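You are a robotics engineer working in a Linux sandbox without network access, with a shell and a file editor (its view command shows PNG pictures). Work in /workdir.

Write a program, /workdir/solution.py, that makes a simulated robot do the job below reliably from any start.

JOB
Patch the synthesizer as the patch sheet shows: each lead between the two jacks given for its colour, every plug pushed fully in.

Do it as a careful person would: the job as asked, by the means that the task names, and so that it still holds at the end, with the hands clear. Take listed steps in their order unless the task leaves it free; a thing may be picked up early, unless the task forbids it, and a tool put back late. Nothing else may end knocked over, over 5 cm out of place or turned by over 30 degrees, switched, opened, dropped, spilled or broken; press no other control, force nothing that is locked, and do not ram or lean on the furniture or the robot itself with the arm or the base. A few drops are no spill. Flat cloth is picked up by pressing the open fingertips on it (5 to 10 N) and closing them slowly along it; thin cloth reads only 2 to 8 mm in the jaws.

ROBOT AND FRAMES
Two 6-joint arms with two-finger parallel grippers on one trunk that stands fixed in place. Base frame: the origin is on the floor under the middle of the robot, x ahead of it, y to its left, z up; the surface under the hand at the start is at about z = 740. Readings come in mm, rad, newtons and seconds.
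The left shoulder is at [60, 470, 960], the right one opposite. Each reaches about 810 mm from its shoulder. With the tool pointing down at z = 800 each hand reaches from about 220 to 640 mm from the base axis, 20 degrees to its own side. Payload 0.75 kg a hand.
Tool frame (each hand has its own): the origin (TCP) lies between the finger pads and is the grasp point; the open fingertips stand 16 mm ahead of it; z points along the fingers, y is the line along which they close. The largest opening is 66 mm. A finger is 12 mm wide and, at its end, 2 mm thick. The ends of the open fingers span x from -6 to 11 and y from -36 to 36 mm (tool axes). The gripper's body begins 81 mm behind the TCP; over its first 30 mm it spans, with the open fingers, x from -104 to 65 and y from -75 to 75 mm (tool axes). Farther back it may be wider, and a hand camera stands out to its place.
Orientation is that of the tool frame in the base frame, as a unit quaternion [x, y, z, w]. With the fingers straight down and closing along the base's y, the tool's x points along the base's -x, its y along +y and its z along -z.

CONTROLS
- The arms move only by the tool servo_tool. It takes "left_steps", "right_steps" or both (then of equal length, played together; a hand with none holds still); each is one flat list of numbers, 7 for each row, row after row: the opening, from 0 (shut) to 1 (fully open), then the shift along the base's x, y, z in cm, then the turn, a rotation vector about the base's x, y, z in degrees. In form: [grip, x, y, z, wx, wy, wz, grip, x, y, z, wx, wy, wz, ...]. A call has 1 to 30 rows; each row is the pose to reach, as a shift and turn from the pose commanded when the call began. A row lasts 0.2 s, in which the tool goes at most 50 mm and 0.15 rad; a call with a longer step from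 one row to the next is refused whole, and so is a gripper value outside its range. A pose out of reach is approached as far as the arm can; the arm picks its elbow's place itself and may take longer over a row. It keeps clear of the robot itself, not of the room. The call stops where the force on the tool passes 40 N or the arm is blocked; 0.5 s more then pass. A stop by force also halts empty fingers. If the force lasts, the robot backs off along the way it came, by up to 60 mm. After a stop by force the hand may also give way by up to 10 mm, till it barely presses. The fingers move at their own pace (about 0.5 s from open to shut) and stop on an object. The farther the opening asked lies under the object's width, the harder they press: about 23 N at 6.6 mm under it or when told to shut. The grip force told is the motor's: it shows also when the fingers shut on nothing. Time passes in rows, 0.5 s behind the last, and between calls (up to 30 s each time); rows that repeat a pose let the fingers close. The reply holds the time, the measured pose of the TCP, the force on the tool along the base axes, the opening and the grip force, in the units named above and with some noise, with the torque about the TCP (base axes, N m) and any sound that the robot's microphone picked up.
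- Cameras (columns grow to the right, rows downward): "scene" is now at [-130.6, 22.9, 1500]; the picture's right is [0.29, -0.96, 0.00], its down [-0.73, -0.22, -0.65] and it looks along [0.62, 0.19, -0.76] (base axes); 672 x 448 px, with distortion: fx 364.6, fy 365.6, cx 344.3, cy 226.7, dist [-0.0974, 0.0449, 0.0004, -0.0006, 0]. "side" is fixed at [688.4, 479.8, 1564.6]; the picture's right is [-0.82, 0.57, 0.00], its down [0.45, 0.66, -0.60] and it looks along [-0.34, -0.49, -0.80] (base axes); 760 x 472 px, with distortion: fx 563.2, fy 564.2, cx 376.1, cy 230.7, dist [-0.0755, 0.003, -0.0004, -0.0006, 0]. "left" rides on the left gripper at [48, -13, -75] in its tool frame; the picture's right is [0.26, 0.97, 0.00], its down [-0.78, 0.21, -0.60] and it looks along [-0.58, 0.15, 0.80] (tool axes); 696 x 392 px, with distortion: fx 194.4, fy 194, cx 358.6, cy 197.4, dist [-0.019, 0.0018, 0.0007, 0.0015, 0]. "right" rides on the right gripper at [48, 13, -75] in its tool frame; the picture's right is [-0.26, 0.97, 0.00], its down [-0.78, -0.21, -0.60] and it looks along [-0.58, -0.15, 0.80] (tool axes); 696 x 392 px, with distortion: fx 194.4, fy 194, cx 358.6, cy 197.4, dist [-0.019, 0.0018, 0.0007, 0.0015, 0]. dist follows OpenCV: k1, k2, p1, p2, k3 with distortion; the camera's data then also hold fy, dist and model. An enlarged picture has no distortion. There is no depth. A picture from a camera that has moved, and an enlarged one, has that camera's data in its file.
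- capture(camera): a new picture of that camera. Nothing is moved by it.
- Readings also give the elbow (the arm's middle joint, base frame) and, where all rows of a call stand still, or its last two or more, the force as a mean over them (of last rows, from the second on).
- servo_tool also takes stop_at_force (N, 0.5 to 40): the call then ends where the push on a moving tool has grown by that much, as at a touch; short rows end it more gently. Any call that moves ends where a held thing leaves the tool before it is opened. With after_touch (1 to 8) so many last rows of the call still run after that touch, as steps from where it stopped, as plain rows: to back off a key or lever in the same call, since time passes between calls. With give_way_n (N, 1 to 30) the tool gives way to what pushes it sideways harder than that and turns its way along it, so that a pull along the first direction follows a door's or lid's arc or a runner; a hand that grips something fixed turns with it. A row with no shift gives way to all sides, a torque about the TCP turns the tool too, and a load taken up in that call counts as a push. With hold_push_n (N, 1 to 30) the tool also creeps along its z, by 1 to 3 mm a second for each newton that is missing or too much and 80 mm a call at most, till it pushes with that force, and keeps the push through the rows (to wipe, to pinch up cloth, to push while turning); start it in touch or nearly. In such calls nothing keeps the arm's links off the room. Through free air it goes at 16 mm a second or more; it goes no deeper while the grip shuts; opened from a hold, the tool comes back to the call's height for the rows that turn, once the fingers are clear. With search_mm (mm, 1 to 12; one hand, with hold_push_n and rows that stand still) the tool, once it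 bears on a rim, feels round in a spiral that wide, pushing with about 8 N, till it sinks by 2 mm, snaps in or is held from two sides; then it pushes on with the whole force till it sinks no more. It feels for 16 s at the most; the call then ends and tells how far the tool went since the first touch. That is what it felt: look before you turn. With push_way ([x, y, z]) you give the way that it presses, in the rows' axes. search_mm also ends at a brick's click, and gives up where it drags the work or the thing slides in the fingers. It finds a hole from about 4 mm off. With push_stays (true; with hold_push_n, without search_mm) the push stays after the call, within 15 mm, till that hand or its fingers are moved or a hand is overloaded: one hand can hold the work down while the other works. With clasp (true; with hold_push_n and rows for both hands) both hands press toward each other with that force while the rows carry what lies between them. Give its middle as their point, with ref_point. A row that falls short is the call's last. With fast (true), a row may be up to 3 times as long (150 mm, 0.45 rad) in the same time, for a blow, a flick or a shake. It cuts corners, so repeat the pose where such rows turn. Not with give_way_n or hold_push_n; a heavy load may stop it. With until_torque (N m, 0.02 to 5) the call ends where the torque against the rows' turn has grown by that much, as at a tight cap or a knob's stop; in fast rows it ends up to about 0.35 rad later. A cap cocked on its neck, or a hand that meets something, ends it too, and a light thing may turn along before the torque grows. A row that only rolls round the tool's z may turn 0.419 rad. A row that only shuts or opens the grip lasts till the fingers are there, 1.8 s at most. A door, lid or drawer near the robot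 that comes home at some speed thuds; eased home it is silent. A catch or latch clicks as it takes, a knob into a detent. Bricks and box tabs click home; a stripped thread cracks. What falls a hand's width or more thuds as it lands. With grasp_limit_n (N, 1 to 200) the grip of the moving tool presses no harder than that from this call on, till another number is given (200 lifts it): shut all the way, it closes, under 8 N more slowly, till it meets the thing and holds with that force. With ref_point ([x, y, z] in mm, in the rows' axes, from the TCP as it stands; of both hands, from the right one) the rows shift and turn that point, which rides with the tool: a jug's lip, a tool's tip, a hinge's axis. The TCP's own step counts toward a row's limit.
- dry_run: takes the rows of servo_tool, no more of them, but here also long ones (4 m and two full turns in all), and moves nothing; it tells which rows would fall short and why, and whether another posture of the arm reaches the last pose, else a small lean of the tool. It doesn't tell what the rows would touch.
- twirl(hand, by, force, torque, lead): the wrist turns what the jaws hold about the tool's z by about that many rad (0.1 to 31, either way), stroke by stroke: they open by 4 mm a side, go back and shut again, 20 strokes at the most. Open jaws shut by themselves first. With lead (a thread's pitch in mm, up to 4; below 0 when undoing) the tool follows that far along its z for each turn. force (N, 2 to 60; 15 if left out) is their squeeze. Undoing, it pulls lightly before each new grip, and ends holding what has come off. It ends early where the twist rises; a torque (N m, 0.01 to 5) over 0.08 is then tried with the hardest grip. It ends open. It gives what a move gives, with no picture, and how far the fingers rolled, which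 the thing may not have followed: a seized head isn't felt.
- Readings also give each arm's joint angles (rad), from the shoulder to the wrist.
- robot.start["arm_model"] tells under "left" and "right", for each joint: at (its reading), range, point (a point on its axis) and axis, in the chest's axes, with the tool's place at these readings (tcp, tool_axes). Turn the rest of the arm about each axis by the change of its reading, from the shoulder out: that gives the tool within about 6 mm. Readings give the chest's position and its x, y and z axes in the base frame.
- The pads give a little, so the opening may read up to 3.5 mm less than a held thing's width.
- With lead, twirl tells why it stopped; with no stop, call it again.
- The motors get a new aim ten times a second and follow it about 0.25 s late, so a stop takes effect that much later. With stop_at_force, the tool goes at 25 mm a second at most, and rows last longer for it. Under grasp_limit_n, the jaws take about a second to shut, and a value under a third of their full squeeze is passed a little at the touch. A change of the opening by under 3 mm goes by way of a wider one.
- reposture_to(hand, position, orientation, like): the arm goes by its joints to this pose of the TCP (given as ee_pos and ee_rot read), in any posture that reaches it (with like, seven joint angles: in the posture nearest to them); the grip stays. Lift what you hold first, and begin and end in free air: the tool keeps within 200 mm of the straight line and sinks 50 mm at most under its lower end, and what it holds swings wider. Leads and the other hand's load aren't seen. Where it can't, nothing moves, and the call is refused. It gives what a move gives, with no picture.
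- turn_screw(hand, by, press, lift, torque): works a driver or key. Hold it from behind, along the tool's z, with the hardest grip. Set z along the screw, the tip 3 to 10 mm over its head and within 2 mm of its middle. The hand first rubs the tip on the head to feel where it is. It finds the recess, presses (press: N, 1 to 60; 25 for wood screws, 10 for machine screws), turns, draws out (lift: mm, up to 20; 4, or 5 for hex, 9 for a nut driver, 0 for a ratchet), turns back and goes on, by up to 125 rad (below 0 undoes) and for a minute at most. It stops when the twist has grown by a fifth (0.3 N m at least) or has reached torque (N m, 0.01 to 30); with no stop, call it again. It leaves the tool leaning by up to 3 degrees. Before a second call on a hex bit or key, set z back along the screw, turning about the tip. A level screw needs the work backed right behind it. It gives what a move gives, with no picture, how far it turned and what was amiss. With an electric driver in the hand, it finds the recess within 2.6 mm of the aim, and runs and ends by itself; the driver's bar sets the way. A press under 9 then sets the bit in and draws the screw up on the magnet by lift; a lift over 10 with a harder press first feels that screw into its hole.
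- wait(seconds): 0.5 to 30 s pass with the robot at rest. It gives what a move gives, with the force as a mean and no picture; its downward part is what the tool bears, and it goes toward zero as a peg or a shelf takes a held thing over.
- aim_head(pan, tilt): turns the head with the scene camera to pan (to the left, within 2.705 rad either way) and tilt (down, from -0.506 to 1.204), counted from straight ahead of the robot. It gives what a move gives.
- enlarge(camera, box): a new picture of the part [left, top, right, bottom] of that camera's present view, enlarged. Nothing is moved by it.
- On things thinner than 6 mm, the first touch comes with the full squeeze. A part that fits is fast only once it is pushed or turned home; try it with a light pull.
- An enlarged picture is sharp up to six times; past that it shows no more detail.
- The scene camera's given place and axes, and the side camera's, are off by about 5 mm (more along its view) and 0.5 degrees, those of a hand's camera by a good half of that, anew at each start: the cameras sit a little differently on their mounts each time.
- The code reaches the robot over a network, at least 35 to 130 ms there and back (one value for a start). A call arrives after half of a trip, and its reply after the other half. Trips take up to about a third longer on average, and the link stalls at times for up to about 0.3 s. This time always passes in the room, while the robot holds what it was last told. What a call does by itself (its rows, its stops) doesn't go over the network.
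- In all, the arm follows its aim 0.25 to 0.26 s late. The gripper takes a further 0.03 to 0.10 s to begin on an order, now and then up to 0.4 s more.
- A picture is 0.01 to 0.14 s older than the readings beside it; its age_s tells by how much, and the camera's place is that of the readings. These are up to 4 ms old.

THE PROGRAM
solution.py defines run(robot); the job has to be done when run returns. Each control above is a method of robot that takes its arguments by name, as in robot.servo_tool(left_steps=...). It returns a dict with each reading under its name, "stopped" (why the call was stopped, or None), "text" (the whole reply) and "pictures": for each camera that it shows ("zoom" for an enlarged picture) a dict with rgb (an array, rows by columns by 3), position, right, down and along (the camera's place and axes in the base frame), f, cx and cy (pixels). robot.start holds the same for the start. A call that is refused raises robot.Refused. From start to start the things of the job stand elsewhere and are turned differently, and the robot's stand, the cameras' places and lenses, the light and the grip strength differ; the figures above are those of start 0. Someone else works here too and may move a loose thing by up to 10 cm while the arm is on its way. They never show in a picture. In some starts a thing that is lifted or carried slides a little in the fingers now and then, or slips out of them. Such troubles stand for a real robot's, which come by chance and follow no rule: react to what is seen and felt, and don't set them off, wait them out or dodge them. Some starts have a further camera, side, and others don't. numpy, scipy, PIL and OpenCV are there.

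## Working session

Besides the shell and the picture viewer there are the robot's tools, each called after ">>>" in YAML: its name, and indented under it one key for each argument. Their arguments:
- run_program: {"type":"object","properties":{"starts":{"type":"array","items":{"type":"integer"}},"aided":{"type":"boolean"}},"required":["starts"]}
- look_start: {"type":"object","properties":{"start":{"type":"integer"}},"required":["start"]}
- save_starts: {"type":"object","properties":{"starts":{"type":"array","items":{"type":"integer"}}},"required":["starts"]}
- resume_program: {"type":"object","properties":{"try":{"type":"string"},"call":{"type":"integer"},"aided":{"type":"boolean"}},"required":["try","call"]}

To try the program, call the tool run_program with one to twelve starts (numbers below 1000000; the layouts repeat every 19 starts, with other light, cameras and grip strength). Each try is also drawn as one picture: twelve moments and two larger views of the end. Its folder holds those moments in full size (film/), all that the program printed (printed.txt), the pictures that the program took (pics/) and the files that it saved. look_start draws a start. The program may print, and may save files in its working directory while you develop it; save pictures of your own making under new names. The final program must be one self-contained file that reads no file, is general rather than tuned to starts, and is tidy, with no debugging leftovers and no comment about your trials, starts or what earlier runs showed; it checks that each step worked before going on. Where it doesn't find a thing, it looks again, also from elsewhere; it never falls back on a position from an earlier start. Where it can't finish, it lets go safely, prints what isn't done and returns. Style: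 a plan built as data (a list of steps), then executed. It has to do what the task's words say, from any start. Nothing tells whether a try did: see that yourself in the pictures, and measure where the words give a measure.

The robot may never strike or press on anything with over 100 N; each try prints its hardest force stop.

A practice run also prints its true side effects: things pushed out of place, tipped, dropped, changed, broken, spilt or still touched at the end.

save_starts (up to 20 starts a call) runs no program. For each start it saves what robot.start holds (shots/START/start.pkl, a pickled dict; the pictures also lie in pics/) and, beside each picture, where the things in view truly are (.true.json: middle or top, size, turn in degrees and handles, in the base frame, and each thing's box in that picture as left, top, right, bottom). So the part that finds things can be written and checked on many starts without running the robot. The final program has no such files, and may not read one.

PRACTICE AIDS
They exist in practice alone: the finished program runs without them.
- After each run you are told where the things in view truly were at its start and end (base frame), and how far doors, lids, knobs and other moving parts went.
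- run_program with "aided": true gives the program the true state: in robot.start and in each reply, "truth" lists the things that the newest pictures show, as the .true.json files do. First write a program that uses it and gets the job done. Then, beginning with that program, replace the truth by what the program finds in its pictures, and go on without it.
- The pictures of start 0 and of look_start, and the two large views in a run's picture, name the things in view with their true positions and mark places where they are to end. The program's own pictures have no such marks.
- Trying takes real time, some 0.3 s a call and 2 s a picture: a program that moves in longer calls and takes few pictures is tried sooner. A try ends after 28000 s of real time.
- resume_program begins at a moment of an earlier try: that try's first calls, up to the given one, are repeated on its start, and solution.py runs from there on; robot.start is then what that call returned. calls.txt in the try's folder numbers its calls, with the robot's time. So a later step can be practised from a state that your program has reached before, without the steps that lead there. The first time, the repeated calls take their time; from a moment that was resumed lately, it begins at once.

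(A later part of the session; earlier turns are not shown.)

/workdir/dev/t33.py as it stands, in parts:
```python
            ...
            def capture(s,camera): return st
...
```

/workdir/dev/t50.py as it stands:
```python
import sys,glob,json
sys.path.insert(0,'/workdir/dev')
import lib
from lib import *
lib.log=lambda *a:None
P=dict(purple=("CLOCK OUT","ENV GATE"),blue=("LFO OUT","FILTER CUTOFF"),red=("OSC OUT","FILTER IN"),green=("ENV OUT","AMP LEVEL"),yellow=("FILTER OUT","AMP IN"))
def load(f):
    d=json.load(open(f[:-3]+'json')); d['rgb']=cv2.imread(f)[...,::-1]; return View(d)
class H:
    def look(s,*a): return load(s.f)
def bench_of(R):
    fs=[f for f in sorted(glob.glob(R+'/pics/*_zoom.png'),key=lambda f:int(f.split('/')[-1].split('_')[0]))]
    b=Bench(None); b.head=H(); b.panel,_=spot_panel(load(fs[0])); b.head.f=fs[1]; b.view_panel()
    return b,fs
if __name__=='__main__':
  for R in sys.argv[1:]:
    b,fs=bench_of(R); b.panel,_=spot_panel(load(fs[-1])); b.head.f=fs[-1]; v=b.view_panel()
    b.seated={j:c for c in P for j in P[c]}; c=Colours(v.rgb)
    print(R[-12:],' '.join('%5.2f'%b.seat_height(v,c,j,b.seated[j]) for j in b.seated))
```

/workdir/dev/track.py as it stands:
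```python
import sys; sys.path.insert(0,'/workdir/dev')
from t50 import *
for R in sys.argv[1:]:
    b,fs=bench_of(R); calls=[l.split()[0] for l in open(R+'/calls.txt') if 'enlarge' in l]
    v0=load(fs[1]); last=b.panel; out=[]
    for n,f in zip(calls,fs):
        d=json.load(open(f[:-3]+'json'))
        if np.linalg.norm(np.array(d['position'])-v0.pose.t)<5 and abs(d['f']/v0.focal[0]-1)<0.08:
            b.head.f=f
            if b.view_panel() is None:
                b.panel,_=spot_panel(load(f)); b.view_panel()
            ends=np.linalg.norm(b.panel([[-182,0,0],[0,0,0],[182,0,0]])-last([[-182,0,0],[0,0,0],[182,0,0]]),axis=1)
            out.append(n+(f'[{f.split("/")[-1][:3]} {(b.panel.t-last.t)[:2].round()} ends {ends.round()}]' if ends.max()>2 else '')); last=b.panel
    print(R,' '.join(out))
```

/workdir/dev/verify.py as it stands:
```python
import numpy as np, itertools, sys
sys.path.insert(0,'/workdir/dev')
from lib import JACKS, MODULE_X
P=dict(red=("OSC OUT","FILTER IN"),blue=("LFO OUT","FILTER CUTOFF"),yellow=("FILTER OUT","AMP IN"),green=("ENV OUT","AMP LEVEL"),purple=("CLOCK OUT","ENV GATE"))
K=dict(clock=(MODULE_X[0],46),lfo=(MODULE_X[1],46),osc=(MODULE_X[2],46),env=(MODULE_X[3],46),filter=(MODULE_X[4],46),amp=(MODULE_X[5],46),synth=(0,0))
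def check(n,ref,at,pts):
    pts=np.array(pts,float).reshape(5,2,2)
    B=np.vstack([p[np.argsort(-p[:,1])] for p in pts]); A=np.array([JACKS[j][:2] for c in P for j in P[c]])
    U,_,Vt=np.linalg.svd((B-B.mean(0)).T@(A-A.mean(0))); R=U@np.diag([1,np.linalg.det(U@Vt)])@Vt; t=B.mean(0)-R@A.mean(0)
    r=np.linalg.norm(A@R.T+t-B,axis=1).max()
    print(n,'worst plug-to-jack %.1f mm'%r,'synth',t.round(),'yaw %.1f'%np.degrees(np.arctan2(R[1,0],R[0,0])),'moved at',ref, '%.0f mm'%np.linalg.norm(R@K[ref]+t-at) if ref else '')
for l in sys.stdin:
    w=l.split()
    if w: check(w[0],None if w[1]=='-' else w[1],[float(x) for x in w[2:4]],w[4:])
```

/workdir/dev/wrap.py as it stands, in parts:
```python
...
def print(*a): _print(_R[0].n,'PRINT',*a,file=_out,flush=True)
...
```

```bash
cd /workdir; cp solution.py /tmp/sol_final.py; python3 dev/verify.py <<'E'
235 clock 517 207 474 -3 437 95 437 151 474 -31 437 -17 474 -59 437 40 474 -87 437 207 475 53
236 - 0 0 504 161 552 68 498 217 556 40 558 12 516 50 510 106 561 -16 546 124 492 273
237 - 0 0 532 57 511 159 520 215 528 29 523 1 493 49 502 104 519 -26 541 112 529 270
238 amp 513 -47 476 26 447 127 451 182 474 -2 438 15 472 -30 442 71 470 -58 481 82 456 238
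240 clock 520 183 522 -31 465 57 453 111 528 -59 488 -53 534 -86 476 2 540 -114 511 23 441 166
241 synth 547 -45 517 -13 543 -115 539 -143 524 43 503 -124 536 -171 510 -68 532 -198 532 98 550 -59
242 - 0 0 517 23 539 -80 535 -107 526 78 500 -88 531 -135 526 -163 509 -33 548 -25 534 133
251 synth 497 -53 486 -123 470 -19 480 -150 482 36 446 -128 474 -178 458 -74 469 -205 498 -68 494 91
258 amp 506 -41 426 127 464 29 464 1 426 183 426 15 464 -27 464 -55 426 71 426 239 464 85
1001 synth 547 -45 517 -13 543 -115 539 -143 524 42 503 -124 536 -171 510 -69 532 -198 532 98 550 -60
1002 - 0 0 517 23 539 -80 535 -107 526 78 500 -88 531 -135 509 -32 527 -163 548 -24 534 134
1003 clock 568 90 498 -28 544 -123 493 27 547 -150 549 -178 508 -140 551 -206 503 -84 488 83 539 -67
E
python3 dev/t50.py runs/053_start*; python3 dev/track.py runs/053_start236 runs/053_start237 runs/053_start242 runs/053_start1002; sed -n 28,105p runs/053_start1001/calls.txt | cut -c1-130; cat dev/resume2.py; cat dev/wrap.py
```

```text
235 worst plug-to-jack 0.9 mm synth [471.  67.] yaw -90.2 moved at clock 0 mm
236 worst plug-to-jack 0.8 mm synth [541. 137.] yaw -83.9 moved at None 
237 worst plug-to-jack 0.6 mm synth [540. 126.] yaw -99.3 moved at None 
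238 worst plug-to-jack 0.6 mm synth [478.  96.] yaw -94.7 moved at amp 0 mm
240 worst plug-to-jack 0.6 mm synth [504.  36.] yaw -78.0 moved at clock 1 mm
241 worst plug-to-jack 0.7 mm synth [548. -45.] yaw -97.3 moved at synth 1 mm
242 worst plug-to-jack 0.7 mm synth [546. -10.] yaw -98.9 moved at None 
251 worst plug-to-jack 0.7 mm synth [497. -54.] yaw -102.3 moved at synth 1 mm
258 worst plug-to-jack 0.0 mm synth [460.  99.] yaw -90.0 moved at amp 0 mm
1001 worst plug-to-jack 0.6 mm synth [548. -45.] yaw -97.3 moved at synth 1 mm
1002 worst plug-to-jack 0.7 mm synth [546. -10.] yaw -98.8 moved at None 
1003 worst plug-to-jack 0.6 mm synth [534. -53.] yaw -85.0 moved at clock 0 mm
53_start1001  0.03 -0.23 -0.15 -0.44  0.31 -0.58  0.23 -0.36  0.31 -0.64
53_start1002  0.07 -0.45  0.13 -0.48  0.59 -0.45  0.94 -0.34  0.06 -0.46
53_start1003  0.40 -0.75  0.36 -0.81  0.34  0.00  0.34 -0.71  0.13 -1.01
053_start235  0.18 -0.52 -0.05 -0.54  0.43 -0.65  0.82 -0.54  0.18 -0.29
053_start236  0.19 -0.34  0.05  1.01  0.43  0.00  0.81 -0.46  0.30  0.00
053_start237  0.40  0.00  0.91 -0.47  0.50  0.00  0.91 -0.44  0.65 -0.91
053_start238 -0.02 -0.54  0.19 -0.36  0.29 -0.52 -0.03 -0.48  0.38 -0.69
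053_start240  0.30 -0.37  0.11 -0.92  0.28 -0.56  0.43 -0.26  0.67 -0.73
053_start241  0.58 -0.69  0.31 -0.73  0.31 -0.51 -0.17 -0.69  0.35 -0.63
053_start242  0.20 -0.36  0.46 -0.12  0.22 -0.44  1.21 -0.57  0.33 -0.68
053_start251  0.42 -0.35  0.71 -0.57  0.40  0.00  0.00 -0.54  0.61 -0.69
053_start258  0.07 -0.45  0.08 -0.45  0.44 -0.59  0.37 -0.62  0.36 -0.62
runs/053_start236 8 29 78 139 175 208 244 277 316 362 390 466 500
runs/053_start237 8 29 66 100 137 189 290 346 367 401 437 449 484 513 607 640
runs/053_start242 8 29 66 100 136 170 207 240 276 310 338 374 410
runs/053_start1002 8 29 65 99 136 175 215 260 298 331 359 398 432
28 44.2 s servo_tool
29 44.2 s enlarge
30 45.6 s enlarge
31 46.2 s enlarge
32 51.8 s servo_tool
33 51.8 s enlarge
34 53.8 s servo_tool
35 53.8 s enlarge
36 55.9 s servo_tool
37 56.0 s enlarge
38 57.5 s servo_tool
39 58.8 s servo_tool
40 60.4 s servo_tool
41 60.4 s enlarge
42 66.1 s servo_tool
43 71.4 s servo_tool
44 71.5 s enlarge
45 72.2 s enlarge
46 74.1 s enlarge
47 79.3 s servo_tool
48 79.4 s enlarge
49 80.8 s servo_tool
50 81.8 s servo_tool
51 82.9 s servo_tool
52 84.0 s servo_tool
53 85.0 s servo_tool
54 85.9 s servo_tool
55 86.9 s servo_tool
56 87.8 s servo_tool
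57 88.8 s servo_tool
58 90.5 s servo_tool
59 92.1 s servo_tool
60 93.0 s servo_tool
61 94.0 s servo_tool
62 94.9 s servo_tool
63 95.9 s servo_tool
64 96.8 s servo_tool
65 101.2 s servo_tool
66 101.2 s enlarge
67 102.7 s enlarge
68 103.5 s enlarge
69 104.4 s enlarge
70 109.7 s servo_tool
71 109.7 s enlarge
72 111.7 s servo_tool
73 111.8 s enlarge
74 113.9 s servo_tool
75 113.9 s enlarge
76 115.5 s servo_tool
77 116.8 s servo_tool
78 118.4 s servo_tool
79 118.4 s enlarge
80 122.1 s servo_tool
81 122.1 s enlarge
82 126.9 s servo_tool
83 127.0 s enlarge
84 128.4 s servo_tool
85 129.3 s servo_tool
86 130.5 s servo_tool
87 131.7 s servo_tool
88 132.8 s servo_tool
89 133.8 s servo_tool
90 134.7 s servo_tool
91 135.7 s servo_tool
92 136.6 s servo_tool
93 138.0 s servo_tool
94 139.6 s servo_tool
95 140.5 s servo_tool
96 141.5 s servo_tool
97 142.4 s servo_tool
98 143.4 s servo_tool
99 144.4 s servo_tool
100 148.3 s servo_tool
101 148.4 s enlarge
102 150.0 s enlarge
103 150.8 s enlarge
104 157.4 s servo_tool
105 157.4 s enlarge
# usage: python3 dev/resume2.py 034_start152 NSEATED BODYFILE [cap]  (for runs of the final build)
import sys,pickle,base64,zlib,subprocess,os
sys.path.insert(0,'dev')
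from t50 import *
R='runs/'+sys.argv[1]; b,fs=bench_of(R); cap=int(sys.argv[4]) if len(sys.argv)>4 else 620
s=pickle.load(open(f"shots/{R.split('start')[1]}/start.pkl",'rb'))
for k,p in s['pictures'].items(): p['rgb']=cv2.imencode('.jpg',p['rgb'],[1,96])[1].tobytes()
st=dict(start=s,picture=b.picture.astype(np.float16),seated=sys.argv[2].split(','))
blob=base64.b85encode(zlib.compress(pickle.dumps(st))).decode()
open('dev/state_blob.py','w').write(f'''import base64,zlib
CAP={cap}
_ST=pickle.loads(zlib.decompress(base64.b85decode("""{blob}""")))
for _p in _ST['start']['pictures'].values(): _p['rgb']=cv2.imdecode(np.frombuffer(_p['rgb'],np.uint8),1)
def _run(robot):
    global snap
    now=robot.wait(seconds=0.5); robot.start=_ST['start']; p=Patcher(robot); b=p.bench
    patch={{'red':('OSC OUT','FILTER IN'),'blue':('LFO OUT','FILTER CUTOFF'),'yellow':('FILTER OUT','AMP IN'),'green':('ENV OUT','AMP LEVEL'),'purple':('ENV GATE','CLOCK OUT')}}
    for h in p.hands:
        h.take(now); h.aim,h.grip=h.joints+h.chain.friction(h.joints)[0],RELEASE_OPENING
    b.picture=_ST['picture'].astype(np.float32); b.head=Eye(robot,'scene'); b.panel=Pose(np.array({b.panel.R.tolist()}),{b.panel.t.tolist()})
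    b.view_panel() or b.find_panel()
    b.seated={{j:c for c in patch for j in patch[c] if j in _ST['seated'] or c in _ST['seated']}}
    plan=make_plan(patch)
    def snap(): b.head.look(b.panel([0,-80,0]),420)
'''+''.join('    '+l for l in open(sys.argv[3])))
subprocess.run(['./build.sh','dev/wrap.py','dev/state_blob.py'])
import pickle, time as _time, traceback
np.set_printoptions(precision=1,suppress=True,linewidth=200,legacy='1.25') if np.__version__>='2' else np.set_printoptions(precision=1,suppress=True,linewidth=200)
_out=open('out.txt','w'); _R=[]
CAP,SETBACKS=760,12
class Cap(BaseException): pass
_print=print
def print(*a): _print(_R[0].n,'PRINT',*a,file=_out,flush=True)
def log(*a):
    _print(_R[0].n,*a,file=_out,flush=True)
    _R[0].setbacks+=str(a[0]).startswith('SETBACK')
class Logged:
    def __init__(s,r): s.r=r; s.start=r.start; s.n=0; s.setbacks=0; s.log=[]; s.truth={}; s.aims=[]
    def __getattr__(s,name):
        f=getattr(s.r,name)
        if name=='Refused': return f
        def g(**k):
            if s.n>=CAP or s.setbacks>=SETBACKS: raise Cap()
            s.n+=1; r=f(**k)
            for c,p in r['pictures'].items():
                cv2.imwrite(f'c{s.n:03d}.jpg',p['rgb'][...,::-1],[cv2.IMWRITE_JPEG_QUALITY,90])
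            for c in HUES:
                ts=[t for t in r.get('truth') or [] if t['name']==c+' plug']
                if ts and r['pictures']: s.truth[c]=ts
            s.log.append((s.n,name,k,{a:b for a,b in r.items() if a!='pictures'}))
            extra=[l for l in r['text'].split('\n') if not l.startswith(('left_','right_','time','chest','head','left joints','right joints','taken','stops so far')) and 'times; it has' not in l]
            if extra: log('   ',name,extra)
            return r
        return g
    def save(s): pickle.dump(s.log,open('log.pkl','wb')); pickle.dump(s.aims,open('aims.pkl','wb'))
def truth(c): return ' '.join(f"T{np.array(t['centre']).astype(int)}h{(t['yaw']+270)%360-180:.0f}d{90-t['tilt']}" for t in _R[0].truth.get(c,[]))
_T0=_time.time()
def clock(): return f"real {_time.time()-_T0:.0f} robot {[l[3]['time'] for l in _R[0].log if 'time' in l[3]][-1]} at {_time.strftime('%H:%M:%S')}"
def describe(p): return f"h{np.degrees(np.arctan2(p.way[1],p.way[0])):.0f}d{-np.degrees(np.arcsin(p.way[2])):.0f}"
def snapshot(p):
    r=_R[0]
    if 'side' in r.start['pictures']:
        v=View(r.start['pictures']['side']); enlarged(r,'side',v.size,v.project(p.bench.panel([0,-80,0])),1.8)
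    else: p.bench.head.look(p.bench.panel([0,-80,0]),700)
_run=run
def run(robot):
    robot=Logged(robot); _R.append(robot); t=_time.time()
    pickle.dump(robot.start,open('start.pkl','wb'))
    try: _run(robot)
    except Cap: log('CAPPED')
    except Exception: log(traceback.format_exc()); raise
    finally: log('END real',round(_time.time()-t),'cpu',round(_time.process_time())); robot.save()
```

```bash
cd /workdir && cat src/50_hand.py; cat build.sh
```

```text
# ---------------------------------------------------------------- the hands

def enlarged(robot, camera, size, middle, zoom):
    """A new picture round a pixel of a camera's view."""
    extent = np.round(size / zoom)
    corner = np.clip(np.round(np.ravel(middle) - extent / 2), 0, size - extent)
    reply = robot.enlarge(camera=camera, box=[int(n) for n in (*corner, *(corner + extent))])
    return View(reply["pictures"]["zoom"])


def row_count(a, b, pace, turn):
    return int(max(np.linalg.norm(b.t - a.t) / pace, np.linalg.norm(rotvec(b.R @ a.R.T)) / turn)) + 1


def rows_through(targets, pace, turn=0.12):
    """Poses along straight lines through the targets, without the first, at most pace mm and turn rad apart."""
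    poses = []
    for a, b in zip(targets, targets[1:]):
        count = row_count(a, b, pace, turn)
        poses += [a.toward(b, (i + 1) / count) for i in range(count)]
    return poses


class Hand:
    """One arm with its gripper and camera.

    The robot is spoken to by the chain of its motors; all else goes by a calibrated one.
    A joint sticks until its aim leads it by its friction band, so the hand keeps
    track of where in that band each aim lies, and takes up the slack as it sets off.
    """

    def __init__(self, robot, name):
        self.robot, self.name = robot, name
        self.motors, self.chain = Chain(robot.start, name), Chain(robot.start, name)
        self.take(robot.start)
        self.aim, self.slack, self.offset = self.joints, np.zeros(6), np.zeros(6)
        self.aim_known = False
        self.heard = ""
        self.lens = View(robot.start["pictures"][name])
        self.mount = fit_mount(self.lens, self.pose.inv() @ self.lens.pose)
        self.grip = FULL_OPENING
        self.rest = Pose(axes(-UP, [-1, 0, 0]), [300, 420 if name == "left" else -420, TABLE_Z + 260])

    def take(self, reply):
        """Takes in a reply's readings; the finer reading of the tool's place sharpens the joint angles."""
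        self.reply = reply
        coarse = self.reading("joint angles")[self.chain.moving]
        read = Pose(Rotation.from_quat(self.reading("ee_rot")).as_matrix(), self.reading("ee_pos"))
        miss, J = self.motors.miss(coarse, read)
        self.joints = coarse + np.linalg.solve(J.T @ J + 100 ** 2 * np.eye(6), J.T @ miss)
        self.pose = self.chain.pose(self.joints)
        self.opening = float(self.reading("grip_width"))
        self.force = self.reading("force")

    def reading(self, what):
        return np.array(self.reply[f"{self.name}_{what}"], float)

    def send(self, aims):
        """Gives the joints these aims, one to a row."""
        command = self.motors.pose(self.aim)
        poses = rows_through([command, *map(self.motors.pose, aims)], 48, 0.145)
        for part in np.array_split(poses, -(-len(poses) // 30)):
            rows = [[self.grip / FULL_OPENING, *(pose.t - command.t) / 10, *np.degrees(rotvec(pose.R @ command.R.T))]
                    for pose in part]
            self.take(self.robot.servo_tool(**{f"{self.name}_steps": np.ravel(rows).tolist()}))
            self.heard += str(self.reply.get("heard", ""))
            if self.reply["stopped"] or "out of reach" in self.reply["text"]:
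                self.aim, self.aim_known = self.joints, False
                raise Setback(self.reply["stopped"] or f"the {self.name} hand fell short")
            command = part[-1]
        self.aim = aims[-1]
        self.robot.aims.append((self.robot.n, self.name, self.aim, self.joints, self.force, self.reading('ft_torque'))) #DEV

    def follow(self, path, strain=None):
        """Goes through joint angles: in free air, or against something with this strain in the joints."""
        start, aims = self.joints, []
        for before, joints in zip([start, *path], path):
            step = joints - before
            self.slack = self.slack + 0.8 * np.minimum(np.abs(step) / 0.002, 1) ** 2 * (np.sign(step) - self.slack)
            self.offset = self.offset * np.exp(-np.abs(step).max())
            sag, band = self.chain.friction(joints)
            aims.append(joints + sag + band * self.slack + self.offset + (0 if strain is None else strain))
        self.send(aims + aims[-1:])
        if strain is None and not self.touches():
            lead = self.aim - self.joints - sag
            slid = (self.joints - start) * np.sign(step) > 0.1 * band + 0.0005
            self.slack = np.where(slid, np.sign(step), np.clip((lead - self.offset) / band, -1, 1))
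            self.offset = np.clip(self.offset + 0.6 * (lead - band * self.slack - self.offset), -0.012, 0.012)

    def joints_at(self, pose, near=None):
        joints = self.chain.solve(pose, near)
        if joints is None or self.chain.room(joints) < 0:
            raise Setback(f"the {self.name} hand can't reach")
        return joints

    def move(self, *targets, pace=4.0, strain=None):
        """Goes in straight lines."""
        path = [self.joints]
        for pose in rows_through([self.pose, *targets], pace):
            path.append(self.joints_at(pose, path[-1]))
        self.follow(path[1:], strain)

    def travel(self, *targets, pace=35.0):
        """Goes by its joints, which is sure to stay within their limits."""
        path, before = [self.joints], self.pose
        for target in targets:
            joints = self.joints_at(target)
            count = max(row_count(before, target, pace, 0.12), int(np.abs(joints - path[-1]).max() / 0.2))
            path += list(np.linspace(path[-1], joints, count + 1)[1:])
            before = target
        self.follow(path[1:])

    def press(self, target, point, force):
        """Goes to a pose, pushing with a force at a point of the tool."""
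        self.move(target, strain=self.chain.strain(self.joints, point, force))

    def lift(self, height):
        """Goes straight up by a little, which makes a light pull; lets go if what it holds is fast."""
        start = self.pose
        self.move(start.shifted(height * UP), pace=7)
        log('  lift', round(self.pose.t[2] - start.t[2] - height, 1), self.force) #DEV
        if self.pose.t[2] < start.t[2] + height - 11:
            self.offset = np.zeros(6)
            self.move(start, strain=0)
            self.set_grip(RELEASE_OPENING)
            raise Setback(f"the plug in the {self.name} hand does not come up")

    def ease_off(self):
        """Takes the push off fingertips that bear hard on something."""
        if self.force[2] > 1.5 * TOUCH_FORCE:
            self.move(self.pose.shifted(0.5 * UP), strain=0)

    def draw_back(self, rise):
        """Backs off by steps. An end of the crossbar that a cable holds back is turned forward and down, to shed it."""
        back = -self.pose.R[:, 2]
        path = [self.pose.shifted(by * back) for by in (6, 14, 24)] if self.aim_known else [self.pose]
        target, steps, turns = path[-1], 6, 3
        while steps:
            target = target.shifted(15 * back * [1, 1, 0] + rise / 6 * UP)
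            self.travel(*map(self.raised, [*path, target]), pace=20)
            path, steps = [], steps - 1
            twist = self.reading("ft_torque") @ self.pose.R[:, 0]
            log('HOOKED', round(twist, 2), self.pose.t - target.t, self.force) if abs(twist) > 0.22 else None #DEV
            if abs(twist) > HOOKED_TORQUE and turns:
                target = self.pose.nudged(np.sign(twist) * np.array([0, 0, 0, 20, 0, -25]))
                path, steps, turns = [target], max(steps + 1, 4), turns - 1

    def set_grip(self, grip):
        self.grip = grip
        self.send([self.aim] * 3)

    def touches(self):
        return self.force[2] > TOUCH_FORCE

    def holds_plug(self):
        return abs(self.opening - HELD_OPENING) < HELD_SLACK

    def raised(self, pose, z=0.0):
        """The pose at least at a height, drawn in and turned toward the resting pose as far as the arm needs."""
        pose = pose.shifted(max(z - pose.t[2], 0) * UP)
        inward = unit((self.chain.points[1] - self.chain.wrist(pose)) * [1, 1, 0])
        for drawn, turned in sorted(product(range(13), repeat=2), key=sum):
            easier = pose.toward(Pose(self.rest.R, pose.t), turned / 12).shifted(20 * drawn * inward)
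            if self.chain.ease(easier) > 0.5:
                break
        return easier

    def at_rest(self):
        return np.linalg.norm(self.pose.t - self.rest.t) < 30

    def park(self):
        """Goes up and aside, out of the scene camera's view."""
        if not self.at_rest():
            self.travel(self.raised(self.pose, TABLE_Z + 190), self.rest, pace=45)
        if not self.aim_known:
            like = np.zeros(7)
            like[self.chain.moving] = self.aim = self.joints_at(self.rest)
            pose = self.motors.pose(self.aim)
            self.take(self.robot.reposture_to(hand=self.name, position=pose.t.tolist(), like=like.tolist(),
                                              orientation=Rotation.from_matrix(pose.R).as_quat().tolist()))
            self.offset, self.aim_known = np.zeros(6), True

    def look(self, point, zoom):
        """An enlarged picture round a point given in the tool's axes."""
        return enlarged(self.robot, self.name, self.lens.size, self.lens.pixels(self.mount.inv()(point)), zoom)

    def over_panel(self, view, picture, tool, rough):
        """The tool's pose in the panel's axes, from a close or a rough guess of it; None if the panel doesn't show."""
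        hidden = finger_mask(view, self.mount, self.opening, 0.4) | Colours(view.rgb).leads(margin=2)
        spread, reaches = np.array([8, 8, 8, 4, 4, 4.0]), (64, 20, 6, 3) if rough else (20, 6, 3)
        around, neighbours = product((0, -20, 20), (0, -25, 25), [0]), product((0, -56, 56), [0], [0])
        for shifts in (around, neighbours) if rough else ([0],):
            tool, agree = max((track_panel(view, tool.shifted(shift), self.mount, picture, spread, reaches, hidden)
                               for shift in shifts), key=lambda found: found[1])
        log(' agree', agree) #DEV
        return tool if agree >= 12 else None


class Sight:
    """What a hand's camera shows of a lead; plugs are given in the tool's axes."""

    def __init__(self, hand, colour, point, zoom):
        self.mount, self.view = hand.mount, hand.look(point, zoom)
        self.colours = Colours(self.view.rgb)
        self.cover = self.colours.cover(colour)
        self.fingers = finger_mask(self.view, hand.mount, hand.opening, 0.4)
        self.hidden = self.fingers | self.colours.leads(but=colour)

    def fit(self, guess, spread):
        guess = guess.moved(self.mount.inv())
        return fit_plug(self.view, self.cover, guess, guess.middle, spread, self.hidden).moved(self.mount)

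    def search(self, guess, doubt):
        """The plug that shows within doubt (mm) of a guess, or None."""
        expected = guess.moved(self.mount.inv())
        plugs = []
        for pixel, way in plug_shapes(self.cover, self.view.focal[0] / expected.middle[2], 3):
            for sense in (1, -1):
                ray, ways = slanted_ways(self.view, pixel, sense * way, (-30, 0, 30))
                middle = ray * np.linalg.norm(expected.middle)
                if np.linalg.norm(middle - expected.middle) < doubt + 10:
                    plugs += [self.fit(Plug(middle + w * BODY / 2, w).moved(self.mount), [doubt / 2, 8, 8, 15, 12])
                              for w in ways if w @ expected.way > 0.3]

        def unlikeness(plug):
            aside = np.linalg.norm(np.cross(plug.middle - guess.middle, unit(plug.middle - self.mount.t)))
            return plug.misfit + angle_between(plug.way, guess.way) / 300 + aside / (3 * doubt)

        log('   search', [(round(p.misfit, 2), int(angle_between(p.way, guess.way)), int(np.linalg.norm(p.middle - guess.middle))) for p in plugs]) #DEV
        return min((plug for plug in plugs if plug.misfit < 0.7), key=unlikeness, default=None)

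    def plug(self, guess):
        """The plug that is expected close to a guess, or None."""
        plug = self.fit(guess, [4, 4, 4, 6, 6])
        if plug.misfit < 0.35:
            return plug
        plugs = [found for found in (plug, self.search(guess, 20)) if found and found.misfit < 0.7]
        return min(plugs, key=lambda found: found.misfit, default=None)

    def tempered(self, seen, guess, trust=1.0):
        """A seen plug whose distance and slant, which show poorly, are drawn toward those of a guess."""
        ray = unit(seen.middle - self.mount.t)
        doubt = 1 - trust * np.interp(seen.misfit, [0.13, 0.4], [0.9, 0.25])
        slant = (seen.way + doubt * (guess.way - seen.way)) @ ray
        way = unit(seen.way - ray * (seen.way @ ray)) * np.sqrt(1 - slant ** 2) + slant * ray
        middle = seen.middle + doubt * ray * ((guess.middle - seen.middle) @ ray)
        return Plug(middle + way * BODY / 2, way, seen.misfit)
#!/bin/bash
cd /workdir
python3 - "$@" <<'Q'
import sys,glob
parts=[open(f).read().rstrip('\n') for f in sorted(glob.glob('src/*.py'))]
open('dev/lib.py','w').write('\n\n\n'.join(parts)+'\n')
if sys.argv[1:]==['final']:
    open('solution.py','w').write('\n'.join(l for l in '\n\n\n'.join(parts).split('\n') if '#DEV' not in l)+'\n')
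elif sys.argv[1:]!=['lib']:
    parts+=[open(f).read().rstrip('\n') for f in sys.argv[1:]]
    open('solution.py','w').write('\n\n\n'.join(parts)+'\n')
Q
```

```bash
cd /workdir && cat > dev/peek.py <<'E'
import numpy as np, cv2
P=np.array([550,-60,808.])
def run(robot):
    r=robot.wait(seconds=0.5)
    for h in('left','right'): print(h,r[h+'_ee_pos'],r[h+'_force'],r[h+'_grip_width'])
    for cam in ('scene','side','left','right'):
        try: p=robot.capture(camera=cam)['pictures'][cam]
        except robot.Refused: continue
        d=P-p['position']; q=np.array([d@p['right'],d@p['down'],d@p['along']])
        if q[2]<20 or (cam in('left','right') and np.linalg.norm(d)>200): continue
        u=np.array([p['cx'],p['cy']])+p['f']*q[:2]/q[2]; H,W=p['rgb'].shape[:2]
        s=p['f']*45/q[2]; e=np.array([s*W/H,s])
        r=robot.enlarge(camera=cam,box=[int(x) for x in (*(u-e),*(u+e))])
        for t in r.get('truth') or []:
            if t['name']=='purple plug': print(cam,round(r['pictures']['zoom']['f']/q[2],2),'px/mm',t)
E
cp dev/peek.py solution.py
```

```text
(no output)
```

>>> resume_program:
  try: "053_start1001"
  call: 56
  aided: true

```text
start 1001: the program ran to its end; ended at 89 s after 8 calls; force stops 0; side effects: sy purple b is still touched; picture: runs/054_start1001/film.png
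truly, at the start (base frame, mm): red patch lead middle [411.0, 88.0, 742.0]; red plug middle [363.0, 169.0, 745.0], turned 17.0 degrees; red plug middle [405.0, 182.0, 745.0], turned 17.0 degrees; blue patch lead middle [284.0, 68.0, 742.0]; blue plug middle [277.0, 163.0, 745.0], turned -9.0 degrees; blue plug middle [320.0, 155.0, 745.0], turned -9.0 degrees; yellow patch lead middle [431.0, -187.0, 742.0]; yellow plug middle [416.0, -279.0, 745.0], turned 157.0 degrees; yellow plug middle [375.0, -262.0, 745.0], turned 157.0 degrees; green patch lead middle [614.0, -333.0, 742.0]; green plug middle [522.0, -359.0, 745.0], turned 88.0 degrees; green plug middle [524.0, -315.0, 745.0], turned 88.0 degrees; purple patch lead middle [312.0, -210.0, 742.0]; purple plug middle [335.0, -301.0, 745.0], turned -179.0 degrees; purple plug middle [291.0, -302.0, 745.0], turned -179.0 degrees; synthesizer middle [547.0, -45.0, 767.0], turned -97.0 degrees
truly, at the end (base frame, mm): red patch lead middle [411.0, 88.0, 742.0]; red plug middle [363.0, 169.0, 745.0], turned 17.0 degrees; red plug middle [405.0, 182.0, 745.0], turned 17.0 degrees; blue patch lead middle [284.0, 68.0, 742.0]; blue plug middle [277.0, 163.0, 745.0], turned -9.0 degrees; blue plug middle [320.0, 155.0, 745.0], turned -9.0 degrees; yellow patch lead middle [431.0, -187.0, 742.0]; yellow plug middle [416.0, -279.0, 745.0], turned 157.0 degrees; yellow plug middle [375.0, -262.0, 745.0], turned 157.0 degrees; green patch lead middle [614.0, -333.0, 742.0]; green plug middle [522.0, -359.0, 745.0], turned 88.0 degrees; green plug middle [524.0, -315.0, 745.0], turned 88.0 degrees; purple patch lead middle [538.0, 10.0, 823.0]; purple plug middle [443.0, 20.0, 756.0], turned -133.0 degrees; purple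 plug middle [548.0, -60.0, 804.0], turned 97.0 degrees; synthesizer middle [547.0, -45.0, 767.0], turned -97.0 degrees
truly, parts that move: brown mailer left front ear turns from 90 (shut) to 0 (open) degrees: -0 at the start, -0 to -0 on the way, -0 at the end; lfo knob turns from 0 (shut) to 270 (open) degrees: 135 at the start, 135 to 135 on the way, 135 at the end; filter knob turns from 0 (shut) to 270 (open) degrees: 135 at the start, 135 to 135 on the way, 135 at the end; brown mailer left inner wall turns from 90 (shut) to 0 (open) degrees: 0 at the start, 0 to 0 on the way, 0 at the end; envelope knob turns from 0 (shut) to 270 (open) degrees: 135 at the start, 135 to 135 on the way, 135 at the end
left [287.7, 424.1, 999.5] [1.1, 0.6, -0.1] 65.8
right [543.3, -57.0, 819.5] [-2.1, -1.3, 12.3] 9.4
scene 4.93 px/mm {'name': 'purple plug', 'centre': [443.0, 20.0, 756.0], 'size': [11.0, 11.0, 50.0], 'yaw': -133.0, 'tilt': 52, 'foot_top_z': [735.0, 778.0]}
scene 4.93 px/mm {'name': 'purple plug', 'centre': [548.0, -60.0, 804.0], 'size': [11.0, 11.0, 50.0], 'yaw': 97.0, 'tilt': 4, 'foot_top_z': [778.0, 829.0]}
side 5.23 px/mm {'name': 'purple plug', 'centre': [443.0, 20.0, 756.0], 'size': [11.0, 11.0, 50.0], 'yaw': -133.0, 'tilt': 52, 'foot_top_z': [735.0, 778.0]}
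side 5.23 px/mm {'name': 'purple plug', 'centre': [548.0, -60.0, 804.0], 'size': [11.0, 11.0, 50.0], 'yaw': 97.0, 'tilt': 4, 'foot_top_z': [778.0, 829.0]}
right 4.23 px/mm {'name': 'purple plug', 'centre': [443.0, 20.0, 756.0], 'size': [11.0, 11.0, 50.0], 'yaw': -133.0, 'tilt': 52, 'foot_top_z': [735.0, 778.0]}
right 4.23 px/mm {'name': 'purple plug', 'centre': [548.0, -60.0, 804.0], 'size': [11.0, 11.0, 50.0], 'yaw': 97.0, 'tilt': 4, 'foot_top_z': [778.0, 829.0]}
```

>>> resume_program:
  try: "053_start1001"
  call: 65
  aided: true

```text
start 1001: the program ran to its end; ended at 103 s after 7 calls; force stops 0; side effects: none; picture: runs/055_start1001/film.png
truly, at the start (base frame, mm): red patch lead middle [411.0, 88.0, 742.0]; red plug middle [363.0, 169.0, 745.0], turned 17.0 degrees; red plug middle [405.0, 182.0, 745.0], turned 17.0 degrees; blue patch lead middle [284.0, 68.0, 742.0]; blue plug middle [277.0, 163.0, 745.0], turned -9.0 degrees; blue plug middle [320.0, 155.0, 745.0], turned -9.0 degrees; yellow patch lead middle [431.0, -187.0, 742.0]; yellow plug middle [416.0, -279.0, 745.0], turned 157.0 degrees; yellow plug middle [375.0, -262.0, 745.0], turned 157.0 degrees; green patch lead middle [614.0, -333.0, 742.0]; green plug middle [522.0, -359.0, 745.0], turned 88.0 degrees; green plug middle [524.0, -315.0, 745.0], turned 88.0 degrees; purple patch lead middle [312.0, -210.0, 742.0]; purple plug middle [335.0, -301.0, 745.0], turned -179.0 degrees; purple plug middle [291.0, -302.0, 745.0], turned -179.0 degrees; synthesizer middle [547.0, -45.0, 767.0], turned -97.0 degrees
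truly, at the end (base frame, mm): red patch lead middle [411.0, 88.0, 742.0]; red plug middle [363.0, 169.0, 745.0], turned 17.0 degrees; red plug middle [405.0, 182.0, 745.0], turned 17.0 degrees; blue patch lead middle [284.0, 68.0, 742.0]; blue plug middle [277.0, 163.0, 745.0], turned -9.0 degrees; blue plug middle [320.0, 155.0, 745.0], turned -9.0 degrees; yellow patch lead middle [431.0, -187.0, 742.0]; yellow plug middle [416.0, -279.0, 745.0], turned 157.0 degrees; yellow plug middle [375.0, -262.0, 745.0], turned 157.0 degrees; green patch lead middle [614.0, -333.0, 742.0]; green plug middle [522.0, -359.0, 745.0], turned 88.0 degrees; green plug middle [524.0, -315.0, 745.0], turned 88.0 degrees; purple patch lead middle [539.0, 11.0, 822.0]; purple plug middle [443.0, 18.0, 756.0], turned -136.0 degrees; purple plug middle [549.0, -60.0, 804.0], turned 99.0 degrees; brown mailer left front ear middle [306.0, -448.0, 741.0], turned to -0.0 degrees (shut 90.0, open 0.0)
truly, parts that move: brown mailer left front ear turns from 90 (shut) to 0 (open) degrees: -0 at the start, -0 to -0 on the way, -0 at the end
left [287.6, 424.1, 999.8] [1.0, 0.6, -0.1] 65.8
right [290.6, -426.5, 1000.0] [2.4, 0.8, -0.3] 18.4
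scene 4.93 px/mm {'name': 'purple plug', 'centre': [443.0, 18.0, 756.0], 'size': [11.0, 11.0, 50.0], 'yaw': -136.0, 'tilt': 52, 'foot_top_z': [735.0, 778.0]}
scene 4.93 px/mm {'name': 'purple plug', 'centre': [549.0, -60.0, 804.0], 'size': [11.0, 11.0, 50.0], 'yaw': 99.0, 'tilt': 1, 'foot_top_z': [779.0, 829.0]}
side 5.23 px/mm {'name': 'purple plug', 'centre': [443.0, 18.0, 756.0], 'size': [11.0, 11.0, 50.0], 'yaw': -136.0, 'tilt': 52, 'foot_top_z': [735.0, 778.0]}
side 5.23 px/mm {'name': 'purple plug', 'centre': [549.0, -60.0, 804.0], 'size': [11.0, 11.0, 50.0], 'yaw': 99.0, 'tilt': 1, 'foot_top_z': [779.0, 829.0]}
```

>>> resume_program:
  try: "053_start1001"
  call: 100
  aided: true

```text
start 1001: the program ran to its end; ended at 150 s after 7 calls; force stops 0; side effects: none; picture: runs/056_start1001/film.png
truly, at the start (base frame, mm): red patch lead middle [411.0, 88.0, 742.0]; red plug middle [363.0, 169.0, 745.0], turned 17.0 degrees; red plug middle [405.0, 182.0, 745.0], turned 17.0 degrees; blue patch lead middle [284.0, 68.0, 742.0]; blue plug middle [277.0, 163.0, 745.0], turned -9.0 degrees; blue plug middle [320.0, 155.0, 745.0], turned -9.0 degrees; yellow patch lead middle [431.0, -187.0, 742.0]; yellow plug middle [416.0, -279.0, 745.0], turned 157.0 degrees; yellow plug middle [375.0, -262.0, 745.0], turned 157.0 degrees; green patch lead middle [614.0, -333.0, 742.0]; green plug middle [522.0, -359.0, 745.0], turned 88.0 degrees; green plug middle [524.0, -315.0, 745.0], turned 88.0 degrees; purple patch lead middle [312.0, -210.0, 742.0]; purple plug middle [335.0, -301.0, 745.0], turned -179.0 degrees; purple plug middle [291.0, -302.0, 745.0], turned -179.0 degrees; synthesizer middle [547.0, -45.0, 767.0], turned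 -97.0 degrees
truly, at the end (base frame, mm): red patch lead middle [411.0, 88.0, 742.0]; red plug middle [363.0, 169.0, 745.0], turned 17.0 degrees; red plug middle [405.0, 182.0, 745.0], turned 17.0 degrees; blue patch lead middle [284.0, 68.0, 742.0]; blue plug middle [277.0, 163.0, 745.0], turned -9.0 degrees; blue plug middle [320.0, 155.0, 745.0], turned -9.0 degrees; yellow patch lead middle [431.0, -187.0, 742.0]; yellow plug middle [416.0, -279.0, 745.0], turned 157.0 degrees; yellow plug middle [375.0, -262.0, 745.0], turned 157.0 degrees; green patch lead middle [614.0, -333.0, 742.0]; green plug middle [522.0, -359.0, 745.0], turned 88.0 degrees; green plug middle [524.0, -315.0, 745.0], turned 88.0 degrees; purple patch lead middle [535.0, 25.0, 876.0]; purple plug middle [531.0, 98.0, 803.0], turned -133.0 degrees; purple plug middle [550.0, -60.0, 804.0], turned 99.0 degrees; brown mailer left front ear middle [306.0, -448.0, 741.0], turned to -0.0 degrees (shut 90.0, open 0.0)
truly, parts that move: brown mailer left front ear turns from 90 (shut) to 0 (open) degrees: -0 at the start, -0 to -0 on the way, -0 at the end; clock knob turns from 0 (shut) to 270 (open) degrees: 135 at the start, 135 to 135 on the way, 135 at the end
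left [289.9, 422.7, 999.3] [3.5, -1.1, 0.7] 17.8
right [288.7, -427.2, 1001.1] [1.2, 0.8, 0.1] 18.3
scene 4.93 px/mm {'name': 'purple plug', 'centre': [531.0, 98.0, 803.0], 'size': [11.0, 11.0, 50.0], 'yaw': -133.0, 'tilt': 1, 'foot_top_z': [778.0, 828.0]}
scene 4.93 px/mm {'name': 'purple plug', 'centre': [550.0, -60.0, 804.0], 'size': [11.0, 11.0, 50.0], 'yaw': 99.0, 'tilt': 0, 'foot_top_z': [779.0, 829.0]}
side 5.23 px/mm {'name': 'purple plug', 'centre': [531.0, 98.0, 803.0], 'size': [11.0, 11.0, 50.0], 'yaw': -133.0, 'tilt': 1, 'foot_top_z': [778.0, 828.0]}
side 5.23 px/mm {'name': 'purple plug', 'centre': [550.0, -60.0, 804.0], 'size': [11.0, 11.0, 50.0], 'yaw': 99.0, 'tilt': 0, 'foot_top_z': [779.0, 829.0]}
```

```bash
cd /workdir && cp /tmp/sol_final.py solution.py; ls -d runs/051*; python3 - <<'E'
import pickle
L=pickle.load(open('runs/051_start205/log.pkl','rb'))
for n,name,k,r in L[40:72]:
    print(n,name,r.get('heard'),r.get('right_ee_pos'),r.get('right_force'),r.get('right_ft_torque'),r.get('right_grip_width'),[(t['centre'],t['tilt'],t['yaw']) for t in r.get('truth') or [] if t['name']=='purple plug'][-2:])
E
grep -n -A14 "tip" runs/051_start205/out.txt | sed -n 1,30p | cut -c1-150
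```

```text
runs/051_start118
runs/051_start201
runs/051_start205
runs/051_start207
runs/051_start213
runs/051_start216
runs/051_start220
runs/051_start221
41 enlarge None None None None None [([306.0, -190.0, 746.0], 90, 167.0), ([276.0, -183.0, 795.0], 90, 170.0)]
42 servo_tool None [358.8, -113.9, 1027.3] [1.6, 4.0, 1.5] [-0.04, 0.08, -0.07] 9.7 [([380.0, -104.0, 780.0], 13, -20.0), ([365.0, -116.0, 1018.0], 33, 94.0)]
43 servo_tool None [521.6, -74.9, 848.6] [-2.8, -2.4, 0.0] [-0.08, -0.07, -0.09] 9.7 [([426.0, -35.0, 757.0], 50, -119.0), ([528.0, -69.0, 839.0], 2, 88.0)]
44 enlarge None None None None None [([426.0, -36.0, 757.0], 50, -119.0), ([529.0, -69.0, 839.0], 2, 88.0)]
45 enlarge None None None None None [([426.0, -36.0, 757.0], 50, -119.0), ([529.0, -69.0, 839.0], 2, 88.0)]
46 enlarge None None None None None [([426.0, -36.0, 757.0], 50, -119.0), ([529.0, -68.0, 840.0], 2, 88.0)]
47 servo_tool None [531.9, -73.7, 832.0] [-3.4, -2.8, 1.5] [-0.04, 0.02, -0.09] 9.6 [([426.0, -36.0, 757.0], 50, -113.0), ([539.0, -68.0, 823.0], 2, 88.0)]
48 enlarge None None None None None [([426.0, -36.0, 757.0], 50, -113.0), ([539.0, -68.0, 823.0], 2, 88.0)]
49 servo_tool None [533.6, -72.9, 830.4] [-1.0, -1.7, 1.3] [-0.05, -0.02, -0.07] 9.6 [([426.0, -36.0, 757.0], 50, -113.0), ([540.0, -66.0, 821.0], 2, 89.0)]
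50 servo_tool None [533.3, -73.1, 827.6] [-2.0, -2.6, 0.6] [0.03, -0.03, 0.08] 9.6 [([426.0, -36.0, 757.0], 50, -113.0), ([540.0, -67.0, 818.0], 2, 89.0)]
51 servo_tool None [533.3, -73.4, 824.3] [-0.4, -1.3, 2.2] [0.1, -0.06, 0.05] 9.6 [([426.0, -36.0, 757.0], 50, -113.0), ([540.0, -67.0, 815.0], 2, 88.0)]
52 servo_tool None [533.3, -73.2, 819.1] [-1.0, -1.8, 3.6] [0.01, -0.03, 0.0] 9.6 [([426.0, -36.0, 757.0], 50, -113.0), ([540.0, -67.0, 810.0], 2, 89.0)]
53 servo_tool None [533.5, -73.3, 816.7] [-1.5, -0.6, 8.3] [-0.03, -0.2, -0.09] 9.6 [([426.0, -36.0, 757.0], 50, -113.0), ([540.0, -67.0, 807.0], 2, 89.0)]
54 servo_tool snap [533.4, -73.4, 812.3] [1.5, 1.5, 12.0] [0.06, -0.31, -0.03] 9.6 [([426.0, -36.0, 757.0], 50, -113.0), ([540.0, -67.0, 803.0], 2, 89.0)]
55 servo_tool None [533.6, -73.3, 812.2] [-7.1, -5.7, 14.4] [-0.02, 0.02, 0.06] 9.6 [([426.0, -36.0, 757.0], 50, -113.0), ([540.0, -67.0, 803.0], 2, 89.0)]
56 servo_tool None [533.4, -73.1, 812.2] [-7.4, -5.9, 6.0] [-0.04, 0.08, 0.06] 9.6 [([426.0, -36.0, 757.0], 50, -113.0), ([540.0, -67.0, 803.0], 2, 89.0)]
57 servo_tool None [533.2, -73.1, 812.2] [-0.9, -0.9, -0.1] [0.02, 0.03, 0.04] 17.3 [([426.0, -36.0, 757.0], 50, -113.0), ([540.0, -67.0, 803.0], 1, 89.0)]
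58 servo_tool None [501.8, -74.3, 831.1] [2.7, 2.8, -2.9] [0.06, 0.03, 0.08] 17.3 [([426.0, -36.0, 757.0], 50, -113.0), ([540.0, -67.0, 803.0], 1, 89.0)]
59 servo_tool None [490.2, -76.4, 833.5] [3.0, 3.1, -2.0] [0.06, 0.07, 0.06] 17.3 [([426.0, -36.0, 757.0], 50, -113.0), ([540.0, -67.0, 803.0], 1, 89.0)]
60 servo_tool None [478.3, -77.1, 836.1] [2.9, 3.1, -1.5] [0.06, 0.07, 0.04] 17.3 [([426.0, -36.0, 757.0], 50, -113.0), ([540.0, -67.0, 803.0], 1, 89.0)]
61 servo_tool None [466.6, -79.5, 840.2] [2.8, 3.4, -2.3] [0.07, 0.04, 0.07] 17.3 [([426.0, -36.0, 757.0], 50, -113.0), ([540.0, -67.0, 803.0], 1, 89.0)]
62 servo_tool None [455.4, -80.3, 843.3] [2.5, 4.5, -2.6] [0.08, 0.11, 0.05] 17.3 [([426.0, -36.0, 757.0], 50, -113.0), ([540.0, -67.0, 803.0], 1, 89.0)]
63 servo_tool None [442.5, -80.3, 846.4] [2.0, 2.2, -1.8] [0.01, 0.04, 0.11] 17.3 [([426.0, -36.0, 757.0], 50, -113.0), ([540.0, -67.0, 803.0], 1, 89.0)]
64 servo_tool None [292.1, -422.0, 997.0] [2.6, 0.3, 0.5] [-0.01, -0.12, -0.03] 17.3 [([426.0, -36.0, 757.0], 50, -113.0), ([540.0, -67.0, 803.0], 1, 89.0)]
65 enlarge None None None None None [([426.0, -36.0, 757.0], 50, -113.0), ([540.0, -67.0, 803.0], 1, 89.0)]
66 enlarge None None None None None [([426.0, -36.0, 757.0], 50, -113.0), ([540.0, -67.0, 803.0], 1, 89.0)]
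67 enlarge None None None None None [([426.0, -36.0, 757.0], 50, -113.0), ([540.0, -67.0, 803.0], 1, 89.0)]
68 enlarge None None None None None [([426.0, -36.0, 757.0], 50, -113.0), ([540.0, -67.0, 803.0], 1, 89.0)]
69 servo_tool None [290.8, -422.2, 996.4] [2.4, -0.1, 0.3] [-0.01, -0.03, 0.0] 17.3 [([426.0, -36.0, 757.0], 50, -113.0), ([540.0, -67.0, 803.0], 1, 89.0)]
70 enlarge None None None None None [([426.0, -36.0, 757.0], 50, -113.0), ([540.0, -67.0, 803.0], 1, 89.0)]
71 servo_tool None [290.7, -422.2, 996.4] [1.1, 0.7, -0.1] [-0.04, -0.06, 0.03] 17.3 [([426.0, -36.0, 757.0], 50, -113.0), ([540.0, -67.0, 803.0], 1, 89.0)]
72 enlarge None None None None None [([426.0, -36.0, 757.0], 50, -113.0), ([540.0, -67.0, 803.0], 1, 89.0)]
25:41  held [-0.9 -0.1  0.1] tip [23.8 -0.1 28.6] tilt 35.2 -0.2 fit 0.19 0.18 w 9.6
26-45   cand [434.5 -38.  755.9] h-159d35 0.25
27-45  stances left {'CLOCK OUT': (0.3, -5)}
28-45  stances right {'CLOCK OUT': (1.7, 25)}
29-45  stances left {'CLOCK OUT': (0.3, -5)}
30-45  stances right {'CLOCK OUT': (1.7, 25)}
31-45  LANDED scene [434.5 -38.  755.9] h-159d35 0.0 ('CLOCK OUT', 1.7, 5.5) T[426 -36 757]h-29d40 T[529 -69 839]h178d88
32:46  held [-1.  -0.   0.4] tip [24.2 -0.  28.1] tilt 33.3 -0.0 fit 0.3 0.27 w 9.7
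33-46  agree 61
34:46  tip [-10.5  -0.9  22.1] -> [-10.4  -0.6  22.5] T[426 -36 757]h-29d40 T[529 -68 840]h178d88
35:48  held [-1.   0.2  0.2] tip [23.4  0.4 29. ] tilt 35.9 0.4 fit 0.35 0.32 w 9.6
36-48  agree 75
37:48  tip [-0.2  0.   5.9] -> [-0.8 -0.4  5.8] T[426 -36 757]h-23d40 T[539 -68 823]h178d88
38-49   lower [1.3 0.5 4.3] [-1.  -1.7  1.3]
39-50   lower [0.8 0.3 1.4] [-2.  -2.6  0.6]
40-51   press [ 0.4 -0.1 -2. ] 0.5 -> [ 0.7 -0.2 -1.9] [-0.4 -1.3  2.2] 
41-52   press [ 0.7 -0.2 -8. ] 2 -> [ 0.9 -0.  -7.1] [-1.  -1.8  3.6] 
42-53   press [ 0.9 -0.  -9.1] 7 -> [ 1.  -0.2 -9.5] [-1.5 -0.6  8.3] 
43-54     servo_tool ['heard: snap']
44-54   press [  0.9  -0.  -11.5] 12 -> [  0.8  -0.5 -14. ] [ 1.5  1.5 12. ] snap
45-55   press [  0.9  -0.  -15. ] 10 -> [  0.9  -0.3 -14.1] [-7.1 -5.7 14.4] snap
46-65   panel agree 90 [-0.2 -1.4  1.6]
47-65   seat ENV GATE [-0.1 -0.  -0.3] 0.37
48-65 STEP Step(colour='purple', jacks=('CLOCK OUT', 'ENV GATE'), ends=2) real 185 robot 103.8 at 02:35:38
49-68   cand [434.7 -38.3 756. ] h-160d34 0.24
50-68   cand [505.2 -19.9 745. ] h-164d-5 0.87
51-68  eye scene [0.0] truth T[426 -36 757]h-23d40 T[540 -67 803]h179d89
--
63:78  held [-0.5  0.5 -0.9] tip [24.8  0.2 26.8] tilt 33.3 -0.5 fit 0.29 0.27 w 9.8
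64:80  held [-0.   0.3 -1.9] tip [25.5 -0.1 25.3] tilt 32.2 -0.7 fit 0.25 0.24 w 9.7
```

```bash
cd /workdir && cat > dev/t60.py <<'E'
import pickle,glob,sys,numpy as np,collections
rows=[]
for f in sorted(sum((glob.glob(a+'/log.pkl') for a in sys.argv[1:]),[])):
    L=pickle.load(open(f,'rb'))
    for i,(n,name,k,r) in enumerate(L):
        if 'snap' in str(r.get('heard')) and r.get('truth') and i+6<len(L):
            h='left' if 'left_steps' in k else 'right'; p=np.array(r[h+'_ee_pos'])
            def near(r,p):
                ts=[t for t in r.get('truth') or [] if t['name'].endswith('plug')]
                return min(ts,key=lambda t:np.linalg.norm(np.array(t['centre'])-p),default=None)
            t=near(r,p-[0,0,10])
            if t is None: continue
            c=np.array(t['centre']); seq=[near(L[j][3],c) for j in (i-5,i-2,i-1,i,i+1,i+2,i+3,i+5)]
            if None in seq: continue
            rows.append((f[5:-8],n,h,t['name'],[s['tilt'] for s in seq],[int(s['centre'][2]) for s in seq],(np.array(seq[4]['centre'])-seq[-1]['centre'])[:2],[round(L[j][3][h+'_force'][2]) for j in (i,i+1,i+2)]))
print(len(rows))
C=collections.Counter((r[4][4],r[5][-1]) for r in rows); print(sorted(C.items()))
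print('mean lean',np.mean([r[6] for r in rows if r[5][-1]<806],0))
for r in rows:
    if r[5][-1]!=803: print(*r)
E
ls -d runs/0[234]*/log.pkl | cut -c6-8 | uniq -c | tr '\n' ' '; python3 dev/t60.py 'runs/02*' 'runs/03*' 'runs/04*' 'runs/051*'
```

```text
     12 020      12 021       1 022       1 023      12 024       1 025      12 026       1 027       1 028       1 029       1 030      12 031       1 038       1 039       1 040       1 041       1 046       1 047       1 048       1 049 Traceback (most recent call last):
  File "/workdir/dev/t60.py", line 15, in <module>
    rows.append((f[5:-8],n,h,t['name'],[s['tilt'] for s in seq],[int(s['centre'][2]) for s in seq],(np.array(seq[4]['centre'])-seq[-1]['centre'])[:2],[round(L[j][3][h+'_force'][2]) for j in (i,i+1,i+2)]))
                                                                                                                                                             ~~~~~~~^^^^^^^^^^^^
KeyError: 'left_force'
```

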